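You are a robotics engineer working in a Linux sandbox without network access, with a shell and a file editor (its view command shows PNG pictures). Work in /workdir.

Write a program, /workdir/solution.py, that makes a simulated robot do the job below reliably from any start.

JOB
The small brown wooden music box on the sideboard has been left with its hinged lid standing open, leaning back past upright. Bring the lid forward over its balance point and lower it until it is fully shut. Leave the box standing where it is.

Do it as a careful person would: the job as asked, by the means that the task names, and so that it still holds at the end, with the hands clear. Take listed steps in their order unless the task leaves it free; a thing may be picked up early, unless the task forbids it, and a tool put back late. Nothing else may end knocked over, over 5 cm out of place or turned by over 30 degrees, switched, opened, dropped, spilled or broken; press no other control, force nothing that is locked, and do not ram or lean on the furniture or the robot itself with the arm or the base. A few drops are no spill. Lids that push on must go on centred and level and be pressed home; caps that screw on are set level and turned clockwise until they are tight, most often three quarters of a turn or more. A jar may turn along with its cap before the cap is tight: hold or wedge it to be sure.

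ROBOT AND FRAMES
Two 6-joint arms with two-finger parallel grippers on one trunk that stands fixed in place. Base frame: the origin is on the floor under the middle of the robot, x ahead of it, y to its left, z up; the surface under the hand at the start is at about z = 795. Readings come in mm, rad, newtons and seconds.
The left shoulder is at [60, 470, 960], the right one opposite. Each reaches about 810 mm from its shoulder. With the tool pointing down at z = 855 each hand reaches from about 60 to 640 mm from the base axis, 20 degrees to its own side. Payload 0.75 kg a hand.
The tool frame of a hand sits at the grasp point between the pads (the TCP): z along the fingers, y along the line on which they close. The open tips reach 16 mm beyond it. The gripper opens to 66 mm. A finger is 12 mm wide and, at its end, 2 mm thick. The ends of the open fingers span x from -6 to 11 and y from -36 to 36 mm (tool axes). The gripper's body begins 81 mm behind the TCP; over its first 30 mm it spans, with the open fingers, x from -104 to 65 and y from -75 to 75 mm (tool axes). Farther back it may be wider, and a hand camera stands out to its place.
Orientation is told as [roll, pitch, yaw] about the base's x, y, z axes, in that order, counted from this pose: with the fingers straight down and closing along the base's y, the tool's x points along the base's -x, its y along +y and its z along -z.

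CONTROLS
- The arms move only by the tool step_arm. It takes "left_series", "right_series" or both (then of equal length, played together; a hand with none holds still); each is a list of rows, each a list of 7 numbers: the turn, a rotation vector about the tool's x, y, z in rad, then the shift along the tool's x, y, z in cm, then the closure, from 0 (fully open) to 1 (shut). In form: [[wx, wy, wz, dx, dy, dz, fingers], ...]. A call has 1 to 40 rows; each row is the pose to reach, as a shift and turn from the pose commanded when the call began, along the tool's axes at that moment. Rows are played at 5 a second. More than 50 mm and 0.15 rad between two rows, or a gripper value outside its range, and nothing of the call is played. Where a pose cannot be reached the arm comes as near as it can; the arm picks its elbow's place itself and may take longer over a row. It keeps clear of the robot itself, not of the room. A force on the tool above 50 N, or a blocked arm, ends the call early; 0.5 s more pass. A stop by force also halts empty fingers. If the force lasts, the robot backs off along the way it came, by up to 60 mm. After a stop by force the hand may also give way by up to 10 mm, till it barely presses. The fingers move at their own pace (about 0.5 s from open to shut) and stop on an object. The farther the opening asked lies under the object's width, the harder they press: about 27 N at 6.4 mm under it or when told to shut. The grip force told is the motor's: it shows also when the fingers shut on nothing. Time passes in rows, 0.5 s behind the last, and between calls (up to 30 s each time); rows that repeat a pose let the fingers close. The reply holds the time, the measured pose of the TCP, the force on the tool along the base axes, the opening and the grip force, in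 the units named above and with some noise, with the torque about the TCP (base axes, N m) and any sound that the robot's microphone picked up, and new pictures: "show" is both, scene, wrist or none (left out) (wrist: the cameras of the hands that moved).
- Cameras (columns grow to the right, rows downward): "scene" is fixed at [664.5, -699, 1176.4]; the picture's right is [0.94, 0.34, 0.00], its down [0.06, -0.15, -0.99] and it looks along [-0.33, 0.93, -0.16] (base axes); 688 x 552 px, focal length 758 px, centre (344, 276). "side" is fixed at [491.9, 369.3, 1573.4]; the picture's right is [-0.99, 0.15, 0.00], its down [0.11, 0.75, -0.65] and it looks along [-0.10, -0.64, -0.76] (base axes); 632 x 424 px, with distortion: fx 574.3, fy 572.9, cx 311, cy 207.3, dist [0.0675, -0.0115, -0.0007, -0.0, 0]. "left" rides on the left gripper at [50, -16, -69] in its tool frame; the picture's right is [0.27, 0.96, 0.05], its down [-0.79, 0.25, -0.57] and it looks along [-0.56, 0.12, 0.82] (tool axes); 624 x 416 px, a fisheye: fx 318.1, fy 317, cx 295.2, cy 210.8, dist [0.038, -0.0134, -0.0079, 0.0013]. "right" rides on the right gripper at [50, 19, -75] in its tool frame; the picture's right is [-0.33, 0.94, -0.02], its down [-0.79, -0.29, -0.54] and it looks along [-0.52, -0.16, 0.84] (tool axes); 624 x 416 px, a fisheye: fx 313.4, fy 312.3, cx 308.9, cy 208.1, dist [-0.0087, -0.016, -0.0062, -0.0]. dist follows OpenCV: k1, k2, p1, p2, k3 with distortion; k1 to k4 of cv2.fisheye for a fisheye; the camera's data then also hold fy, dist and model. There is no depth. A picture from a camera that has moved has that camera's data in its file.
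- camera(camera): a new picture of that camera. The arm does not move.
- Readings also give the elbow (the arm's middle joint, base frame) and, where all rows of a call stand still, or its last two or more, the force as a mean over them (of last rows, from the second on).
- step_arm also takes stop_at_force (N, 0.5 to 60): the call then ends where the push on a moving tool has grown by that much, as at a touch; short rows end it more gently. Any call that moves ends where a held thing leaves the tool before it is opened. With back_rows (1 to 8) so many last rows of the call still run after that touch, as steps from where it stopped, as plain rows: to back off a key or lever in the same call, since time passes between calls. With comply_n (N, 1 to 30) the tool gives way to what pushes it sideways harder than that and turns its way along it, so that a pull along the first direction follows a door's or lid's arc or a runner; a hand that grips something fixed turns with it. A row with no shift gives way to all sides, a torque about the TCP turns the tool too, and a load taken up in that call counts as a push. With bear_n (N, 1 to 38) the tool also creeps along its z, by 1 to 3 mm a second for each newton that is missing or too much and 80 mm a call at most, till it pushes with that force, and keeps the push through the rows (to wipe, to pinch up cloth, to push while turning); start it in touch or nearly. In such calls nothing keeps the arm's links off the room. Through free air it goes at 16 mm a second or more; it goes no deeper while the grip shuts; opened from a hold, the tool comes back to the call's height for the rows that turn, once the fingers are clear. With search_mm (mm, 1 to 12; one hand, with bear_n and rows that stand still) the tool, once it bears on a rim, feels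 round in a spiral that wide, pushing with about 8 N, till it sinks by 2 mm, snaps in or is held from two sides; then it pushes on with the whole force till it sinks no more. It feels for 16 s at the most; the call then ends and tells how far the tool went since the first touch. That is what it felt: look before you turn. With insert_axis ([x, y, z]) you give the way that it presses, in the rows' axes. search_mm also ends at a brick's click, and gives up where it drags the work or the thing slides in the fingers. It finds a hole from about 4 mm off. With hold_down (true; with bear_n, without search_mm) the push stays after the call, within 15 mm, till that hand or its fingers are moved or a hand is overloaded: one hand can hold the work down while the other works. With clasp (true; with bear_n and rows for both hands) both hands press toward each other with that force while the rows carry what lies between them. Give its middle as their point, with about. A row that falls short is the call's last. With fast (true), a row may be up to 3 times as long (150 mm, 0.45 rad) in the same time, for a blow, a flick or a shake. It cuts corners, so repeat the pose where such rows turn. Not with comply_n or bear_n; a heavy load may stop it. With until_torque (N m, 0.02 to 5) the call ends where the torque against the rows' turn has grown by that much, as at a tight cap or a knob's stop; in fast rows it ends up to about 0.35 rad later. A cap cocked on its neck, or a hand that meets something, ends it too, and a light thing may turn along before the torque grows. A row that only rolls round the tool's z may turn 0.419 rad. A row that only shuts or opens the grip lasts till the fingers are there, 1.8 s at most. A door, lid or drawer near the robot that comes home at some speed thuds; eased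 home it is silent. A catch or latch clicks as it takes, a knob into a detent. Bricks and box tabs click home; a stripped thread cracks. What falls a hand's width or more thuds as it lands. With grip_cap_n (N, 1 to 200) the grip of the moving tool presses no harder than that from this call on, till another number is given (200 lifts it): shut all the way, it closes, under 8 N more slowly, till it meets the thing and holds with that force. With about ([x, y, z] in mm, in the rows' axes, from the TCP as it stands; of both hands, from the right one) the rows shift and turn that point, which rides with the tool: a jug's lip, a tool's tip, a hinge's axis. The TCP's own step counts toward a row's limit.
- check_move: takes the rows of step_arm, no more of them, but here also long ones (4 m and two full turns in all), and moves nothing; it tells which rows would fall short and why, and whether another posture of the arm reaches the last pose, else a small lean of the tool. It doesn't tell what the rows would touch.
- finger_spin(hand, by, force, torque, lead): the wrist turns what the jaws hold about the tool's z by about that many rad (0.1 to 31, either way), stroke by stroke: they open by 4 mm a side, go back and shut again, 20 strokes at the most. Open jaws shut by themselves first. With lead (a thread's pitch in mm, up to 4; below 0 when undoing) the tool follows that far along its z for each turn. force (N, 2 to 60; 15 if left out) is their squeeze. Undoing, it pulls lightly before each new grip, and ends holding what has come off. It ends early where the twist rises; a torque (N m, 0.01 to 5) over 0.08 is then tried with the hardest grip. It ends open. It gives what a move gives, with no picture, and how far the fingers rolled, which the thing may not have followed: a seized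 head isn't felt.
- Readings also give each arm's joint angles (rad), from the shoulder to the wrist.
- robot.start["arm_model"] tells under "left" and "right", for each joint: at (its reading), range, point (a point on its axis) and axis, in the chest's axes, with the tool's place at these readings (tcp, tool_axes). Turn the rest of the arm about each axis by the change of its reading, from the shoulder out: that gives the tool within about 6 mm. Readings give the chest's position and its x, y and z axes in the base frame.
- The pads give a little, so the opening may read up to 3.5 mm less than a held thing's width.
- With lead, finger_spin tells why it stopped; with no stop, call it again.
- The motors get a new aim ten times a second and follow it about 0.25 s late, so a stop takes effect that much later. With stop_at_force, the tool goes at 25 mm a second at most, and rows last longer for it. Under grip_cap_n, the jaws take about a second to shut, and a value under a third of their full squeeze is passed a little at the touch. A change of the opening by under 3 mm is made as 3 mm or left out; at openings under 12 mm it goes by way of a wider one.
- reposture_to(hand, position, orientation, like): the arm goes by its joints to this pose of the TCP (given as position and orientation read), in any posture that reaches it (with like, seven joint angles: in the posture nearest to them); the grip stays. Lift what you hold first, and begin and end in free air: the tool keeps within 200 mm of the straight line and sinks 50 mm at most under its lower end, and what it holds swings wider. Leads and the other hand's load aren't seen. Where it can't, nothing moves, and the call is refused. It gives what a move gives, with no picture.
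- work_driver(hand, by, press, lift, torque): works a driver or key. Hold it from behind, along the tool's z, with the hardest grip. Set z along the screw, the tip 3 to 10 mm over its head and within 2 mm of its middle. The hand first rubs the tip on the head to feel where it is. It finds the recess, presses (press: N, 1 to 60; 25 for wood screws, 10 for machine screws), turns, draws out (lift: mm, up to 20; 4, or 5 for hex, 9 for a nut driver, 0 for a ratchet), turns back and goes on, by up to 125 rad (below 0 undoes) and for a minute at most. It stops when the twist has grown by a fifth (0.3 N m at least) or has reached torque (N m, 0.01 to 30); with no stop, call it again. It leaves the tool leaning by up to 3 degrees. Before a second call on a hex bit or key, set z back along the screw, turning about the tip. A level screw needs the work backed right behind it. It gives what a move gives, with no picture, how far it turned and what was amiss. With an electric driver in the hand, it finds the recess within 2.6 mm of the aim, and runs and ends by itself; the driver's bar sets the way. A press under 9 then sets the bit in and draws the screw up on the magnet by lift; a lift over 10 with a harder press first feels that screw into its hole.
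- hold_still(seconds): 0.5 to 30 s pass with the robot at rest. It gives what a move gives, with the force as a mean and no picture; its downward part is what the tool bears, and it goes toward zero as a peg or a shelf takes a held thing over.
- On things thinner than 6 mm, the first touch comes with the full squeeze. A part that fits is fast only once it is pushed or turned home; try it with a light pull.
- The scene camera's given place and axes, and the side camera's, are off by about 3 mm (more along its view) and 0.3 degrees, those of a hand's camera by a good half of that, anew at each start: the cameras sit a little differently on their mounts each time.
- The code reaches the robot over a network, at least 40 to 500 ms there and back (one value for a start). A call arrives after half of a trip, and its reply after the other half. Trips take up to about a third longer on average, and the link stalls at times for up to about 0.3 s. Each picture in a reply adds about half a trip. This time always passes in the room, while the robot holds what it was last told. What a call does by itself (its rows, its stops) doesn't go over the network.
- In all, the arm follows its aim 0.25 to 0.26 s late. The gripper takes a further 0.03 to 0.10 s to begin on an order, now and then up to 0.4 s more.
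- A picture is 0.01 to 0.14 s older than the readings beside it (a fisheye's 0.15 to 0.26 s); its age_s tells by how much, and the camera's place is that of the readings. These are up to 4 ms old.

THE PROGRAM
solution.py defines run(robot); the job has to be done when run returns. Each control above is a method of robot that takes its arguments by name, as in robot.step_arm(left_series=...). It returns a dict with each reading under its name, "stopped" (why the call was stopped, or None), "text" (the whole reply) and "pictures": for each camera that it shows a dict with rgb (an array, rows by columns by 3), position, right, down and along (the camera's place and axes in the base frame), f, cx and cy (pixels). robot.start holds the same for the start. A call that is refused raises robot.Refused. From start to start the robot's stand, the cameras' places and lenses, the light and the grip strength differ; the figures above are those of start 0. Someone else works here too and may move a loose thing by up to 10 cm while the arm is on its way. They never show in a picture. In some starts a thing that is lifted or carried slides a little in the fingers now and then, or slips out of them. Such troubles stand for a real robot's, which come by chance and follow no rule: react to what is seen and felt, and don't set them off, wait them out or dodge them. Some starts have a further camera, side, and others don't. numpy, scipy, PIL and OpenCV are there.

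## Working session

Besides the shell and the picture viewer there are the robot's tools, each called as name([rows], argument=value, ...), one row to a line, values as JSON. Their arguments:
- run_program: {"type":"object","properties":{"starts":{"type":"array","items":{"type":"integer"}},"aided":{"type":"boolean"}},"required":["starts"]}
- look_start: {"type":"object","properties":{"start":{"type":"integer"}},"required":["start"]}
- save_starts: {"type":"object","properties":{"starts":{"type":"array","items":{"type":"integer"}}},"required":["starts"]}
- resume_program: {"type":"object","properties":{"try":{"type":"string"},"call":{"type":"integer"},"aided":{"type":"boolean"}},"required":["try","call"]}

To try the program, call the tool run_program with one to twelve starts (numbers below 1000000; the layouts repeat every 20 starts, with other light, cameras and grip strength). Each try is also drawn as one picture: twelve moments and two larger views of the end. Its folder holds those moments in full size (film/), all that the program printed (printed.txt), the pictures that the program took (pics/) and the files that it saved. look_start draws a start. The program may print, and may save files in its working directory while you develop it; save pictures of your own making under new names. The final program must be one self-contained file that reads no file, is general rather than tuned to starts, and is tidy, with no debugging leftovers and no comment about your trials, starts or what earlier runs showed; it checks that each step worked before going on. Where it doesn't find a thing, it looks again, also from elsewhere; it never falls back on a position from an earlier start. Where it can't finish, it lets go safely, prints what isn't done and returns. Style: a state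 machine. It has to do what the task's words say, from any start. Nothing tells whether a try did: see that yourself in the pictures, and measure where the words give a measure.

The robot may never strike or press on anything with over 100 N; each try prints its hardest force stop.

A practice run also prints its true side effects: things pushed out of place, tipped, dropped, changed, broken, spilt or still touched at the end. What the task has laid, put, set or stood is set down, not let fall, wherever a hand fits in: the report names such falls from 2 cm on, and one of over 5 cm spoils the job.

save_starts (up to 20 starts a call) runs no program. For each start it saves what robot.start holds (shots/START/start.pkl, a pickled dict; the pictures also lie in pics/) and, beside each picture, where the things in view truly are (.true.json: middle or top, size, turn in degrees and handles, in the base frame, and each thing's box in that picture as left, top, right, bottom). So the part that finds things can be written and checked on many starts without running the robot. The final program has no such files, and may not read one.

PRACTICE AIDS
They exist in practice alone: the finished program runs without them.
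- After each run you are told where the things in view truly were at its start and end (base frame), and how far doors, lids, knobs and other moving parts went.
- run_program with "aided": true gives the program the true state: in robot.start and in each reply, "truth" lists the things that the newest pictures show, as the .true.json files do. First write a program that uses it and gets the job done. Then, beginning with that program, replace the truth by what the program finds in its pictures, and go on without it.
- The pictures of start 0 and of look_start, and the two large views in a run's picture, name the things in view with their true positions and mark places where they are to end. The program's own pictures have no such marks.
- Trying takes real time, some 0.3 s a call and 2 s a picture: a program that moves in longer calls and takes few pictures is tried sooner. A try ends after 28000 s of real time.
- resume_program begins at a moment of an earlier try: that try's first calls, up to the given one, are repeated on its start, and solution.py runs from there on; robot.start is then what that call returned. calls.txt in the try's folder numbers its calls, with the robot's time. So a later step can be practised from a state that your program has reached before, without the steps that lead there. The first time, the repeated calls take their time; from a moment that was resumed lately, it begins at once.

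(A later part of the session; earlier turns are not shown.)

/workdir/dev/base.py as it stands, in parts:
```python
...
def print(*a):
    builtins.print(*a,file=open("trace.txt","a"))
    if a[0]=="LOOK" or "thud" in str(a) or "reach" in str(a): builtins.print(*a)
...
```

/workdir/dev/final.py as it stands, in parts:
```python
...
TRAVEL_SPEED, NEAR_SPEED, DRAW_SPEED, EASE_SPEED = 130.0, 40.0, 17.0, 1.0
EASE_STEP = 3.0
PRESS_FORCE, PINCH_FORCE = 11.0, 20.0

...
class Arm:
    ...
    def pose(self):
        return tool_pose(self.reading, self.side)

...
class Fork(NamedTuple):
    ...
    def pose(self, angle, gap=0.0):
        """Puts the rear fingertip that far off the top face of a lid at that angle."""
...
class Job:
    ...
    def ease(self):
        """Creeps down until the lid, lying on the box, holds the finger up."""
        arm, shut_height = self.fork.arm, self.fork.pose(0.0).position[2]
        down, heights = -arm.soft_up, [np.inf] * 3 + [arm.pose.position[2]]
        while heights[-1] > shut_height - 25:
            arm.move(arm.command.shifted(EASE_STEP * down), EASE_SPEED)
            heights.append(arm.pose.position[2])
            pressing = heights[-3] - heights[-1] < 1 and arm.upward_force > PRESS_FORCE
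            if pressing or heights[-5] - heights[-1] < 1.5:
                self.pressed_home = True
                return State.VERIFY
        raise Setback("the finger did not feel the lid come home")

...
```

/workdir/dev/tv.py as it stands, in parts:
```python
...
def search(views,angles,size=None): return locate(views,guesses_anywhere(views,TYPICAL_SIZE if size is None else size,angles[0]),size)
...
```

```bash
cd /workdir && cat > dev/tease.py <<'E'
import glob,re,numpy as np
seqs=[]
for f in sorted(glob.glob('/workdir/runs/0*/trace.txt')):
    cur=[]
    for l in open(f):
        if l.startswith('ease'):
            p=re.search(r'p \[([^\]]*)\] err \[([^\]]*)\]',l); F=re.search(r'F \[([^\]]*)\]',l); lid=re.search(r'lid (\S+)',l)
            if p and F and lid and lid[1]!='None': cur.append((float(p[1].split()[2]),float(p[2].split()[2]),float(F[1].split(',')[2]),float(lid[1])))
        elif cur: seqs.append((f.split('/')[-2],np.array(cur))); cur=[]
if __name__=='__main__':
  for n,s in seqs:
    if int(n[:3])<9: continue
    free=s[s[:,3]>0.05]; 
    print(n,'n',len(s),'nfree',len(free),'first lag %.0f'%s[0,1],'free max lag %.1f F %.1f'%((free[:,1].max(),free[:,2].max()) if len(free) else (0,0)),'| end lag %.1f F %.1f'%(s[-1,1],s[-1,2]),'lid',s[-1,3])
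E
python dev/tease.py
```

```text
010_start201 n 10 nfree 6 first lag 2 free max lag 9.3 F 5.8 | end lag 17.7 F 12.1 lid -0.0
010_start202 n 11 nfree 8 first lag -8 free max lag -6.9 F 5.2 | end lag -0.5 F 16.7 lid -0.0
010_start204 n 10 nfree 7 first lag 2 free max lag 6.8 F 6.4 | end lag 13.8 F 16.3 lid -0.0
010_start204 n 8 nfree 0 first lag 6 free max lag 0.0 F 0.0 | end lag 12.4 F 15.9 lid -0.0
010_start204 n 7 nfree 0 first lag 6 free max lag 0.0 F 0.0 | end lag 11.0 F 14.1 lid -0.0
010_start205 n 9 nfree 7 first lag 6 free max lag 7.1 F 5.8 | end lag 12.1 F 14.4 lid -0.0
010_start206 n 5 nfree 2 first lag 5 free max lag 6.1 F 6.6 | end lag 13.3 F 11.8 lid -0.0
010_start208 n 9 nfree 6 first lag 9 free max lag 9.6 F 8.3 | end lag 14.9 F 15.2 lid -0.0
010_start209 n 15 nfree 12 first lag -7 free max lag 8.0 F 6.8 | end lag 15.9 F 12.5 lid -0.0
010_start211 n 11 nfree 8 first lag 0 free max lag 8.3 F 6.2 | end lag 16.4 F 12.6 lid -0.0
010_start212 n 12 nfree 7 first lag -8 free max lag 2.6 F 2.7 | end lag 14.6 F 11.6 lid -0.0
010_start214 n 13 nfree 8 first lag -0 free max lag 9.0 F 5.8 | end lag 19.0 F 8.2 lid -0.0
010_start216 n 9 nfree 6 first lag 5 free max lag 5.7 F 6.1 | end lag 11.8 F 17.3 lid -0.0
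010_start218 n 11 nfree 8 first lag 8 free max lag 9.5 F 9.0 | end lag 17.4 F 21.0 lid -0.0
011_start202 n 10 nfree 8 first lag -8 free max lag -6.7 F 6.3 | end lag -3.0 F 14.8 lid -0.0
011_start204 n 10 nfree 7 first lag 4 free max lag 7.7 F 6.3 | end lag 13.0 F 15.7 lid -0.0
011_start216 n 9 nfree 6 first lag 6 free max lag 6.3 F 6.5 | end lag 12.1 F 18.3 lid -0.0
011_start217 n 8 nfree 4 first lag -9 free max lag -3.6 F 1.8 | end lag 7.5 F 8.5 lid -0.0
011_start218 n 10 nfree 8 first lag 10 free max lag 9.8 F 9.6 | end lag 14.6 F 20.1 lid -0.0
011_start219 n 7 nfree 4 first lag 6 free max lag 7.0 F 5.9 | end lag 11.1 F 13.5 lid -0.0
011_start222 n 10 nfree 7 first lag 5 free max lag 5.8 F 5.6 | end lag 10.7 F 13.5 lid -0.0
011_start224 n 9 nfree 6 first lag 2 free max lag 8.5 F 5.8 | end lag 13.9 F 13.5 lid -0.0
011_start227 n 16 nfree 13 first lag -5 free max lag 8.1 F 6.1 | end lag 12.9 F 13.8 lid -0.0
011_start231 n 11 nfree 7 first lag -6 free max lag 4.0 F 5.5 | end lag 12.8 F 13.1 lid -0.0
011_start236 n 8 nfree 5 first lag 6 free max lag 6.7 F 6.2 | end lag 13.5 F 18.5 lid -0.0
011_start238 n 9 nfree 6 first lag 8 free max lag 7.9 F 8.4 | end lag 13.8 F 18.2 lid -0.0
012_start200 n 14 nfree 11 first lag -7 free max lag 8.0 F 7.1 | end lag 14.3 F 11.2 lid -0.0
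012_start202 n 9 nfree 6 first lag -8 free max lag -6.9 F 5.9 | end lag 0.3 F 16.6 lid -0.0
012_start203 n 11 nfree 8 first lag 8 free max lag 10.1 F 7.6 | end lag 16.6 F 15.8 lid -0.0
012_start205 n 9 nfree 6 first lag -1 free max lag 4.7 F 4.3 | end lag 12.0 F 13.4 lid -0.0
012_start207 n 11 nfree 8 first lag 5 free max lag 10.7 F 8.1 | end lag 17.4 F 19.2 lid -0.0
012_start210 n 12 nfree 7 first lag -0 free max lag 9.7 F 7.1 | end lag 19.7 F 11.9 lid -0.0
012_start215 n 12 nfree 9 first lag 8 free max lag 10.1 F 6.7 | end lag 17.7 F 11.4 lid -0.0
018_start313 n 14 nfree 11 first lag -6 free max lag 9.4 F 7.8 | end lag 16.0 F 11.9 lid -0.0
019_start313 n 11 nfree 9 first lag -8 free max lag 2.1 F 4.2 | end lag 7.7 F 11.5 lid -0.0
019_start400 n 16 nfree 12 first lag -12 free max lag 8.9 F 6.7 | end lag 17.2 F 12.0 lid -0.0
019_start401 n 7 nfree 3 first lag 11 free max lag 11.0 F 6.5 | end lag 18.5 F 11.4 lid -0.0
019_start402 n 7 nfree 4 first lag 5 free max lag 5.4 F 6.0 | end lag 11.5 F 12.9 lid -0.0
019_start403 n 7 nfree 4 first lag 6 free max lag 6.4 F 7.3 | end lag 11.7 F 14.5 lid -0.0
019_start404 n 11 nfree 8 first lag 3 free max lag 9.4 F 6.7 | end lag 14.9 F 15.3 lid -0.0
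019_start405 n 8 nfree 5 first lag 7 free max lag 8.3 F 6.9 | end lag 13.1 F 14.9 lid -0.0
019_start406 n 7 nfree 4 first lag 11 free max lag 12.2 F 7.0 | end lag 16.8 F 14.3 lid -0.0
019_start407 n 7 nfree 4 first lag 8 free max lag 7.7 F 6.2 | end lag 12.8 F 13.0 lid -0.0
019_start408 n 9 nfree 6 first lag 9 free max lag 10.2 F 8.6 | end lag 16.2 F 17.5 lid -0.0
019_start409 n 9 nfree 4 first lag -24 free max lag -19.3 F 1.1 | end lag -6.1 F 9.4 lid -0.0
019_start414 n 11 nfree 7 first lag 4 free max lag 7.7 F 5.8 | end lag 17.2 F 12.4 lid -0.0
020_start313 n 13 nfree 10 first lag -5 free max lag 10.4 F 8.2 | end lag 16.7 F 12.8 lid -0.0
020_start401 n 10 nfree 6 first lag 10 free max lag 10.5 F 6.0 | end lag 19.1 F 11.4 lid -0.0
020_start403 n 8 nfree 5 first lag 5 free max lag 6.1 F 6.3 | end lag 13.3 F 14.8 lid -0.0
020_start408 n 8 nfree 5 first lag 11 free max lag 10.6 F 8.4 | end lag 13.9 F 14.3 lid -0.0
020_start410 n 14 nfree 10 first lag -2 free max lag 7.8 F 6.8 | end lag 15.9 F 11.7 lid -0.0
020_start411 n 14 nfree 11 first lag -4 free max lag 9.8 F 7.5 | end lag 17.4 F 14.6 lid -0.0
020_start412 n 11 nfree 8 first lag -4 free max lag 8.2 F 6.8 | end lag 15.0 F 12.3 lid -0.0
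020_start414 n 15 nfree 12 first lag -15 free max lag 4.8 F 4.5 | end lag 13.1 F 8.1 lid -0.0
020_start415 n 8 nfree 5 first lag 8 free max lag 8.5 F 5.3 | end lag 15.1 F 13.0 lid -0.0
020_start416 n 7 nfree 5 first lag 5 free max lag 6.9 F 6.4 | end lag 10.9 F 12.5 lid -0.0
020_start417 n 14 nfree 11 first lag -6 free max lag 9.0 F 7.3 | end lag 15.5 F 11.6 lid -0.0
020_start418 n 7 nfree 5 first lag 9 free max lag 8.6 F 7.1 | end lag 12.5 F 14.9 lid -0.0
021_start313 n 13 nfree 10 first lag -6 free max lag 10.0 F 7.7 | end lag 16.7 F 14.1 lid -0.0
021_start401 n 10 nfree 6 first lag 10 free max lag 11.3 F 6.8 | end lag 20.3 F 12.4 lid -0.0
021_start403 n 8 nfree 5 first lag 7 free max lag 6.7 F 6.2 | end lag 12.8 F 15.0 lid -0.0
021_start408 n 10 nfree 7 first lag 10 free max lag 11.1 F 8.9 | end lag 15.2 F 16.7 lid -0.0
021_start411 n 13 nfree 10 first lag -6 free max lag 7.9 F 6.9 | end lag 14.8 F 15.9 lid -0.0
021_start415 n 6 nfree 3 first lag 9 free max lag 8.6 F 6.1 | end lag 12.9 F 11.1 lid -0.0
022_start313 n 13 nfree 10 first lag -6 free max lag 11.0 F 8.6 | end lag 16.6 F 12.9 lid -0.0
022_start420 n 12 nfree 9 first lag -7 free max lag 7.0 F 7.2 | end lag 15.2 F 11.9 lid -0.0
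022_start421 n 15 nfree 10 first lag -9 free max lag 8.6 F 6.1 | end lag 21.5 F 12.3 lid -0.0
022_start422 n 9 nfree 6 first lag 4 free max lag 6.6 F 6.2 | end lag 13.3 F 15.9 lid -0.0
022_start423 n 11 nfree 7 first lag 4 free max lag 7.8 F 7.1 | end lag 14.8 F 13.7 lid -0.0
022_start424 n 8 nfree 5 first lag 11 free max lag 10.9 F 8.0 | end lag 17.4 F 16.5 lid -0.0
022_start425 n 7 nfree 4 first lag 6 free max lag 7.7 F 6.0 | end lag 14.9 F 15.1 lid -0.0
022_start426 n 6 nfree 4 first lag 7 free max lag 7.4 F 5.9 | end lag 12.1 F 13.7 lid -0.0
022_start427 n 10 nfree 7 first lag 2 free max lag 8.1 F 6.9 | end lag 13.1 F 13.3 lid -0.0
022_start428 n 7 nfree 4 first lag 6 free max lag 6.5 F 6.1 | end lag 14.3 F 15.2 lid -0.0
022_start429 n 11 nfree 9 first lag -6 free max lag 5.4 F 5.8 | end lag 10.7 F 12.5 lid -0.0
022_start430 n 16 nfree 12 first lag -10 free max lag 7.3 F 6.2 | end lag 15.9 F 11.7 lid -0.0
027_start517 n 15 nfree 12 first lag -13 free max lag 6.1 F 4.9 | end lag 14.4 F 11.6 lid -0.0
027_start64217 n 18 nfree 14 first lag -14 free max lag 8.1 F 6.9 | end lag 16.6 F 11.6 lid -0.0
027_start812337 n 17 nfree 13 first lag -11 free max lag 8.1 F 6.9 | end lag 18.4 F 11.5 lid -0.0
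```

```bash
cd /workdir && python - <<'E'
s=open('dev/final.py').read()
a="""        down, heights = -arm.soft_up, [np.inf] * 3 + [arm.pose.position[2]]
"""
assert a in s
s=s.replace(a,"""        down, heights = -arm.soft_up, [np.inf] * STALL_STEPS + [arm.pose.position[2]]
""")
a="""            if pressing or heights[-5] - heights[-1] < 1.5:
"""
assert a in s
s=s.replace(a,"""            stalled = heights[-1 - STALL_STEPS] - heights[-1] < 1.5
            if pressing or stalled:
""")
s=s.replace("""EASE_STEP = 3.0
""","""EASE_STEP, STALL_STEPS = 3.0, 8  # so many steps are more than the joints' friction can take up
""")
open('dev/final.py','w').write(s)
E
cp dev/final.py solution.py; diff dev/final_v3.py solution.py; awk 'length>120' solution.py; python -c "import solution"; grep -nE "open\(|pickle|truth|import os" solution.py
```

```text
67c67
< EASE_STEP = 3.0
---
> EASE_STEP, STALL_STEPS = 3.0, 8  # so many steps are more than the joints' friction can take up
682c682
<         down, heights = -arm.soft_up, [np.inf] * 3 + [arm.pose.position[2]]
---
>         down, heights = -arm.soft_up, [np.inf] * STALL_STEPS + [arm.pose.position[2]]
687c687,688
<             if pressing or heights[-5] - heights[-1] < 1.5:
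---
>             stalled = heights[-1 - STALL_STEPS] - heights[-1] < 1.5
>             if pressing or stalled:
```

run_program(starts=[812337,313,2600,13701,24802,35903,47004,58105,69206,80307,91408,102509])

```text
start 812337: the program ran to its end; ended at 162 s after 123 calls; force stops 0; side effects: none; picture: runs/028_start812337/film.png
truly, at the start (base frame, mm): music box lid middle [580.0, -47.0, 947.0], turned to 93.2 degrees (shut 0.0, open 100.0); music box crank middle [507.0, -133.0, 838.0], turned to -0.0 degrees (shut 0.0, open 360.0); music box drum middle [542.0, -34.0, 862.0], turned to 0.0 degrees (shut 0.0, open 360.0); music box middle [525.0, -28.0, 851.0], turned -110.0 degrees; framed print middle [619.0, 347.0, 917.0], turned -89.0 degrees
truly, at the end (base frame, mm): music box lid middle [520.0, -26.0, 897.0], turned to -0.0 degrees (shut 0.0, open 100.0); music box crank middle [507.0, -133.0, 838.0], turned to -0.0 degrees (shut 0.0, open 360.0); book middle [642.0, -292.0, 906.0], turned -57.0 degrees; music box middle [525.0, -28.0, 851.0], turned -110.0 degrees; framed print middle [619.0, 347.0, 917.0], turned -89.0 degrees; preserve jar lid middle [706.0, -121.0, 907.0], turned -151.0 degrees; lid middle [703.0, 118.0, 924.0], turned 24.0 degrees
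truly, parts that move: music box lid turns from 0 (shut) to 100 (open) degrees: 93.2 at the start, -0 to 93.2 on the way, -0 at the end; music box crank turns from 0 (shut) to 360 (open) degrees: -0 at the start, -0 to -0 on the way, -0 at the end; music box drum turns from 0 (shut) to 360 (open) degrees: 0 at the start, 0 to 0 on the way, -0 at the end; east sideboard drawer slides from 0 (shut) to 299 (open) mm: 0 at the start, 0 to 0 on the way, 0 at the end
The box is at [542. -32. 898.], its lid at 93 degrees.
Done: the lid is shut.

start 313: the program ran to its end; ended at 230 s after 203 calls; force stops 0; side effects: none; picture: runs/028_start313/film.png
truly, at the start (base frame, mm): music box lid middle [527.0, -33.0, 928.0], turned to 100.0 degrees (shut 0.0, open 100.0); music box drum middle [482.0, -30.0, 845.0], turned to -0.0 degrees (shut 0.0, open 360.0); music box middle [463.0, -29.0, 834.0], turned -94.0 degrees; music box crank middle [475.0, -133.0, 821.0], turned to -0.0 degrees (shut 0.0, open 360.0); framed print middle [546.0, 357.0, 899.0], turned -100.0 degrees
truly, at the end (base frame, mm): music box lid middle [468.0, -34.0, 880.0], turned to -0.0 degrees (shut 0.0, open 100.0); music box crank middle [481.0, -138.0, 821.0], turned to -0.0 degrees (shut 0.0, open 360.0); framed print middle [546.0, 357.0, 899.0], turned -100.0 degrees; music box middle [472.0, -34.0, 834.0], turned -95.0 degrees
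truly, parts that move: music box lid turns from 0 (shut) to 100 (open) degrees: 100 at the start, -0 to 100 on the way, -0 at the end; music box drum turns from 0 (shut) to 360 (open) degrees: -0 at the start, -0 to -0 on the way, -0 at the end; music box crank turns from 0 (shut) to 360 (open) degrees: -0 at the start, -0 to -0 on the way, -0 at the end; east sideboard drawer slides from 0 (shut) to 297 (open) mm: 0 at the start, 0 to 0 on the way, 0 at the end
The box is at [473. -30. 872.], its lid at 100 degrees.
The box slides along, so the lid is taken between the fingers.
LOWER: the box has moved
The box is at [484. -34. 878.], its lid at 42 degrees.
Done: the lid is shut.

start 2600: the program ran to its end; ended at 159 s after 127 calls; force stops 0; side effects: none; picture: runs/028_start2600/film.png
truly, at the start (base frame, mm): music box lid middle [566.0, -66.0, 927.0], turned to 100.0 degrees (shut 0.0, open 100.0); music box crank middle [491.0, -143.0, 824.0], turned to 0.0 degrees (shut 0.0, open 360.0); music box drum middle [525.0, -51.0, 847.0], turned to 0.0 degrees (shut 0.0, open 360.0); music box middle [509.0, -45.0, 835.0], turned -111.0 degrees; framed print middle [620.0, 316.0, 901.0], turned -59.0 degrees
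truly, at the end (base frame, mm): music box lid middle [505.0, -43.0, 882.0], turned to -0.0 degrees (shut 0.0, open 100.0); music box crank middle [491.0, -143.0, 824.0], turned to -0.0 degrees (shut 0.0, open 360.0); framed print middle [620.0, 316.0, 901.0], turned -59.0 degrees; music box middle [509.0, -45.0, 835.0], turned -111.0 degrees
truly, parts that move: music box lid turns from 0 (shut) to 100 (open) degrees: 100 at the start, -0 to 100 on the way, -0 at the end; music box crank turns from 0 (shut) to 360 (open) degrees: 0 at the start, 0 to 0 on the way, -0 at the end; music box drum turns from 0 (shut) to 360 (open) degrees: 0 at the start, 0 to 0 on the way, -0 at the end; east sideboard drawer slides from 0 (shut) to 297 (open) mm: 0 at the start, 0 to 0 on the way, 0 at the end
The box is at [528. -49. 878.], its lid at 100 degrees.
Done: the lid is shut.

start 13701: the program ran to its end; ended at 121 s after 123 calls; force stops 0; side effects: none; picture: runs/028_start13701/film.png
truly, at the start (base frame, mm): music box lid middle [539.0, 40.0, 846.0], turned to 100.0 degrees (shut 0.0, open 100.0); music box crank middle [469.0, -32.0, 751.0], turned to 0.0 degrees (shut 0.0, open 360.0); music box drum middle [500.0, 54.0, 772.0], turned to 0.0 degrees (shut 0.0, open 360.0); music box middle [485.0, 60.0, 762.0], turned -110.0 degrees; framed print middle [523.0, 405.0, 821.0], turned -47.0 degrees; east sideboard drawer middle [449.0, 4.0, 618.0], slid to 0.0 (shut 0.0, open 270.0)
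truly, at the end (base frame, mm): music box lid middle [481.0, 61.0, 804.0], turned to -0.0 degrees (shut 0.0, open 100.0); music box crank middle [469.0, -32.0, 751.0], turned to -0.0 degrees (shut 0.0, open 360.0); framed print middle [523.0, 405.0, 821.0], turned -47.0 degrees; music box middle [485.0, 60.0, 762.0], turned -110.0 degrees
truly, parts that move: music box lid turns from 0 (shut) to 100 (open) degrees: 100 at the start, -0 to 100 on the way, -0 at the end; music box crank turns from 0 (shut) to 360 (open) degrees: 0 at the start, 0 to 0 on the way, -0 at the end; music box drum turns from 0 (shut) to 360 (open) degrees: 0 at the start, 0 to 0 on the way, -0 at the end; east sideboard drawer slides from 0 (shut) to 270 (open) mm: 0 at the start, 0 to 0 on the way, 0 at the end
The box is at [498.  56. 796.], its lid at 99 degrees.
Done: the lid is shut.

start 24802: the program ran to its end; ended at 141 s after 130 calls; force stops 0; side effects: none; picture: runs/028_start24802/film.png
truly, at the start (base frame, mm): music box lid middle [485.0, -51.0, 944.0], turned to 100.0 degrees (shut 0.0, open 100.0); music box crank middle [372.0, -67.0, 838.0], turned to -0.0 degrees (shut 0.0, open 360.0); music box drum middle [461.0, -12.0, 862.0], turned to -0.0 degrees (shut 0.0, open 360.0); music box middle [451.0, 3.0, 850.0], turned -148.0 degrees; east sideboard drawer middle [421.0, -43.0, 692.0], slid to 0.0 (shut 0.0, open 299.0); framed print middle [581.0, 358.0, 917.0], turned -114.0 degrees; juice bottle middle [671.0, 139.0, 941.0], turned 30.0 degrees
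truly, at the end (base frame, mm): music box lid middle [447.0, 8.0, 897.0], turned to -0.0 degrees (shut 0.0, open 100.0); music box crank middle [370.0, -64.0, 838.0], turned to -0.0 degrees (shut 0.0, open 360.0); music box middle [450.0, 4.0, 850.0], turned -149.0 degrees; framed print middle [581.0, 358.0, 917.0], turned -114.0 degrees
truly, parts that move: music box lid turns from 0 (shut) to 100 (open) degrees: 100 at the start, -0 to 100 on the way, -0 at the end; music box crank turns from 0 (shut) to 360 (open) degrees: -0 at the start, -0 to -0 on the way, -0 at the end; music box drum turns from 0 (shut) to 360 (open) degrees: -0 at the start, -0 to -0 on the way, 0 at the end; east sideboard drawer slides from 0 (shut) to 299 (open) mm: 0 at the start, 0 to 0 on the way, 0 at the end
The box is at [463.  -9. 897.], its lid at 100 degrees.
Done: the lid is shut.

start 35903: the program ran to its end; ended at 113 s after 117 calls; force stops 0; side effects: none; picture: runs/028_start35903/film.png
truly, at the start (base frame, mm): music box lid middle [550.0, -66.0, 947.0], turned to 92.9 degrees (shut 0.0, open 100.0); music box crank middle [446.0, -92.0, 842.0], turned to -0.0 degrees (shut 0.0, open 360.0); music box drum middle [529.0, -35.0, 864.0], turned to 0.0 degrees (shut 0.0, open 360.0); music box middle [518.0, -20.0, 853.0], turned -145.0 degrees; east sideboard drawer middle [487.0, -60.0, 696.0], slid to 0.0 (shut 0.0, open 300.0); framed print middle [645.0, 345.0, 921.0], turned -35.0 degrees
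truly, at the end (base frame, mm): music box lid middle [516.0, -16.0, 899.0], turned to -0.0 degrees (shut 0.0, open 100.0); music box crank middle [446.0, -92.0, 842.0], turned to 0.0 degrees (shut 0.0, open 360.0); music box middle [518.0, -20.0, 853.0], turned -145.0 degrees; framed print middle [645.0, 345.0, 921.0], turned -35.0 degrees
truly, parts that move: music box lid turns from 0 (shut) to 100 (open) degrees: 92.9 at the start, -0 to 92.9 on the way, -0 at the end; music box crank turns from 0 (shut) to 360 (open) degrees: -0 at the start, -0 to -0 on the way, 0 at the end; music box drum turns from 0 (shut) to 360 (open) degrees: 0 at the start, 0 to 0.1 on the way, 0.1 at the end; east sideboard drawer slides from 0 (shut) to 300 (open) mm: 0 at the start, 0 to 0 on the way, 0 at the end
The box is at [532. -29. 890.], its lid at 93 degrees.
Done: the lid is shut.

start 47004: the program ran to its end; ended at 116 s after 120 calls; force stops 0; side effects: none; picture: runs/028_start47004/film.png
truly, at the start (base frame, mm): music box lid middle [491.0, -43.0, 847.0], turned to 93.0 degrees (shut 0.0, open 100.0); music box drum middle [461.0, -27.0, 773.0], turned to 0.0 degrees (shut 0.0, open 360.0); music box crank middle [419.0, -105.0, 753.0], turned to -0.0 degrees (shut 0.0, open 360.0); music box middle [447.0, -19.0, 763.0], turned -118.0 degrees; framed print middle [538.0, 297.0, 822.0], turned -50.0 degrees; lid middle [614.0, -309.0, 821.0], turned 110.0 degrees; blueberry jam jar middle [614.0, -309.0, 775.0], turned 110.0 degrees
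truly, at the end (base frame, mm): music box lid middle [444.0, -17.0, 805.0], turned to -0.0 degrees (shut 0.0, open 100.0); framed print middle [538.0, 297.0, 822.0], turned -50.0 degrees; music box crank middle [419.0, -105.0, 753.0], turned to 0.0 degrees (shut 0.0, open 360.0); music box middle [447.0, -19.0, 763.0], turned -118.0 degrees; lid middle [614.0, -309.0, 821.0], turned 110.0 degrees
truly, parts that move: music box lid turns from 0 (shut) to 100 (open) degrees: 93 at the start, -0 to 93 on the way, -0 at the end; music box drum turns from 0 (shut) to 360 (open) degrees: 0 at the start, 0 to 0 on the way, -0 at the end; music box crank turns from 0 (shut) to 360 (open) degrees: -0 at the start, -0 to -0 on the way, 0 at the end; east sideboard drawer slides from 0 (shut) to 268 (open) mm: 0 at the start, 0 to 0 on the way, 0 at the end
The box is at [460. -23. 800.], its lid at 93 degrees.
Done: the lid is shut.

start 58105: the program ran to its end; ended at 137 s after 118 calls; force stops 0; side effects: none; picture: runs/028_start58105/film.png
truly, at the start (base frame, mm): music box lid middle [510.0, 60.0, 836.0], turned to 100.0 degrees (shut 0.0, open 100.0); music box drum middle [480.0, 36.0, 765.0], turned to 0.0 degrees (shut 0.0, open 360.0); framed print middle [510.0, 349.0, 814.0], turned -79.0 degrees; music box middle [467.0, 26.0, 755.0], turned -52.0 degrees; music box crank middle [534.0, -33.0, 745.0], turned to 0.0 degrees (shut 0.0, open 360.0)
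truly, at the end (base frame, mm): music box lid middle [465.0, 23.0, 796.0], turned to -0.0 degrees (shut 0.0, open 100.0); framed print middle [510.0, 349.0, 814.0], turned -79.0 degrees; music box drum middle [480.0, 36.0, 765.0], turned to -0.0 degrees (shut 0.0, open 360.0); music box middle [468.0, 26.0, 755.0], turned -52.0 degrees; music box crank middle [534.0, -33.0, 745.0], turned to -0.0 degrees (shut 0.0, open 360.0); preserve jar lid middle [646.0, -262.0, 806.0], turned 78.0 degrees
truly, parts that move: music box lid turns from 0 (shut) to 100 (open) degrees: 100 at the start, -0 to 100 on the way, -0 at the end; music box drum turns from 0 (shut) to 360 (open) degrees: 0 at the start, 0 to 0 on the way, -0 at the end; music box crank turns from 0 (shut) to 360 (open) degrees: 0 at the start, 0 to 0 on the way, -0 at the end; east sideboard drawer slides from 0 (shut) to 266 (open) mm: 0 at the start, 0 to 0 on the way, 0 at the end; east gable window catch turns from 0 (shut) to 90 (open) degrees: -0 at the start, -0 to -0 on the way, -0 at the end
The box is at [479.  36. 787.], its lid at 99 degrees.
Done: the lid is shut.

start 69206: the program ran to its end; ended at 133 s after 114 calls; force stops 0; side effects: none; picture: runs/028_start69206/film.png
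truly, at the start (base frame, mm): music box lid middle [543.0, -40.0, 908.0], turned to 100.0 degrees (shut 0.0, open 100.0); music box crank middle [444.0, -86.0, 807.0], turned to 0.0 degrees (shut 0.0, open 360.0); music box drum middle [510.0, -11.0, 829.0], turned to 0.0 degrees (shut 0.0, open 360.0); music box middle [497.0, 1.0, 819.0], turned -131.0 degrees; preserve jar lid middle [655.0, -158.0, 896.0], turned 48.0 degrees; preserve jar lid middle [674.0, 162.0, 896.0], turned 142.0 degrees; framed print middle [571.0, 357.0, 884.0], turned -137.0 degrees
truly, at the end (base frame, mm): music box lid middle [494.0, 4.0, 862.0], turned to -0.0 degrees (shut 0.0, open 100.0); music box crank middle [444.0, -86.0, 807.0], turned to 0.0 degrees (shut 0.0, open 360.0); preserve jar lid middle [655.0, -158.0, 896.0], turned 48.0 degrees; framed print middle [571.0, 357.0, 884.0], turned -137.0 degrees; music box middle [497.0, 1.0, 819.0], turned -131.0 degrees; preserve jar lid middle [674.0, 162.0, 896.0], turned 142.0 degrees; preserve jar middle [655.0, -158.0, 841.0], turned 48.0 degrees; preserve jar middle [674.0, 162.0, 841.0], turned 142.0 degrees
truly, parts that move: music box lid turns from 0 (shut) to 100 (open) degrees: 100 at the start, -0 to 100 on the way, -0 at the end; music box crank turns from 0 (shut) to 360 (open) degrees: 0 at the start, 0 to 0 on the way, 0 at the end; music box drum turns from 0 (shut) to 360 (open) degrees: 0 at the start, 0 to 0 on the way, -0 at the end; east sideboard drawer slides from 0 (shut) to 288 (open) mm: 0 at the start, 0 to 0 on the way, 0 at the end
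The box is at [510. -11. 849.], its lid at 99 degrees.
Done: the lid is shut.

start 80307: the program ran to its end; ended at 145 s after 129 calls; force stops 0; side effects: none; picture: runs/028_start80307/film.png
truly, at the start (base frame, mm): music box lid middle [498.0, -52.0, 831.0], turned to 100.0 degrees (shut 0.0, open 100.0); music box crank middle [433.0, -126.0, 739.0], turned to 0.0 degrees (shut 0.0, open 360.0); music box drum middle [460.0, -40.0, 759.0], turned to 0.0 degrees (shut 0.0, open 360.0); music box middle [445.0, -35.0, 749.0], turned -107.0 degrees; framed print middle [527.0, 290.0, 810.0], turned -38.0 degrees
truly, at the end (base frame, mm): music box lid middle [441.0, -34.0, 789.0], turned to -0.0 degrees (shut 0.0, open 100.0); framed print middle [527.0, 290.0, 810.0], turned -38.0 degrees; music box crank middle [434.0, -125.0, 739.0], turned to -0.0 degrees (shut 0.0, open 360.0); music box middle [445.0, -35.0, 749.0], turned -107.0 degrees
truly, parts that move: music box lid turns from 0 (shut) to 100 (open) degrees: 100 at the start, -0 to 100 on the way, -0 at the end; music box crank turns from 0 (shut) to 360 (open) degrees: 0 at the start, 0 to 0 on the way, -0 at the end; music box drum turns from 0 (shut) to 360 (open) degrees: 0 at the start, 0 to 0 on the way, -0 at the end; east sideboard drawer slides from 0 (shut) to 268 (open) mm: 0 at the start, 0 to 0 on the way, 0 at the end
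The box is at [461. -43. 790.], its lid at 100 degrees.
Done: the lid is shut.

start 91408: the program ran to its end; ended at 111 s after 119 calls; force stops 0; side effects: none; picture: runs/028_start91408/film.png
truly, at the start (base frame, mm): music box lid middle [540.0, 91.0, 905.0], turned to 100.0 degrees (shut 0.0, open 100.0); music box drum middle [511.0, 59.0, 825.0], turned to 0.0 degrees (shut 0.0, open 360.0); music box middle [499.0, 47.0, 814.0], turned -43.0 degrees; music box crank middle [582.0, -8.0, 802.0], turned to 0.0 degrees (shut 0.0, open 360.0); framed print middle [550.0, 439.0, 877.0], turned -123.0 degrees; preserve jar lid middle [665.0, -153.0, 889.0], turned 2.0 degrees
truly, at the end (base frame, mm): music box lid middle [496.0, 43.0, 860.0], turned to -0.0 degrees (shut 0.0, open 100.0); music box drum middle [511.0, 59.0, 825.0], turned to -0.0 degrees (shut 0.0, open 360.0); preserve jar lid middle [665.0, -153.0, 889.0], turned 2.0 degrees; music box middle [499.0, 47.0, 814.0], turned -43.0 degrees; framed print middle [550.0, 439.0, 877.0], turned -123.0 degrees; music box crank middle [582.0, -8.0, 802.0], turned to -0.0 degrees (shut 0.0, open 360.0); preserve jar lid middle [678.0, 158.0, 889.0], turned 92.0 degrees; preserve jar middle [665.0, -153.0, 833.0], turned 2.0 degrees
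truly, parts that move: music box lid turns from 0 (shut) to 100 (open) degrees: 100 at the start, -0 to 100 on the way, -0 at the end; music box drum turns from 0 (shut) to 360 (open) degrees: 0 at the start, 0 to 0 on the way, -0 at the end; music box crank turns from 0 (shut) to 360 (open) degrees: 0 at the start, 0 to 0 on the way, -0 at the end; east sideboard drawer slides from 0 (shut) to 291 (open) mm: 0 at the start, 0 to 0 on the way, 0 at the end
The box is at [508.  55. 852.], its lid at 100 degrees.
Done: the lid is shut.

start 102509: the program ran to its end; ended at 128 s after 122 calls; force stops 0; side effects: none; picture: runs/028_start102509/film.png
truly, at the start (base frame, mm): music box lid middle [524.0, -58.0, 920.0], turned to 92.9 degrees (shut 0.0, open 100.0); music box crank middle [450.0, -131.0, 818.0], turned to -0.0 degrees (shut 0.0, open 360.0); music box drum middle [491.0, -42.0, 840.0], turned to 0.0 degrees (shut 0.0, open 360.0); music box middle [475.0, -35.0, 829.0], turned -115.0 degrees; washing-up liquid middle [651.0, -243.0, 907.0], turned -39.0 degrees; framed print middle [557.0, 325.0, 894.0], turned -47.0 degrees; east sideboard drawer middle [432.0, -80.0, 674.0], slid to 0.0 (shut 0.0, open 292.0); juice bottle middle [665.0, 88.0, 918.0], turned 151.0 degrees
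truly, at the end (base frame, mm): music box lid middle [471.0, -33.0, 874.0], turned to -0.0 degrees (shut 0.0, open 100.0); framed print middle [557.0, 325.0, 894.0], turned -47.0 degrees; music box crank middle [450.0, -130.0, 818.0], turned to -0.0 degrees (shut 0.0, open 360.0); music box middle [475.0, -35.0, 829.0], turned -115.0 degrees; juice bottle middle [665.0, 88.0, 918.0], turned 151.0 degrees; washing-up liquid middle [651.0, -243.0, 907.0], turned -39.0 degrees
truly, parts that move: music box lid turns from 0 (shut) to 100 (open) degrees: 92.9 at the start, -0 to 92.9 on the way, -0 at the end; music box crank turns from 0 (shut) to 360 (open) degrees: -0 at the start, -0 to -0 on the way, -0 at the end; music box drum turns from 0 (shut) to 360 (open) degrees: 0 at the start, -0.1 to 0 on the way, -0.1 at the end; east sideboard drawer slides from 0 (shut) to 292 (open) mm: 0 at the start, 0 to 0 on the way, 0 at the end
The box is at [488. -42. 870.], its lid at 93 degrees.
Done: the lid is shut.
```

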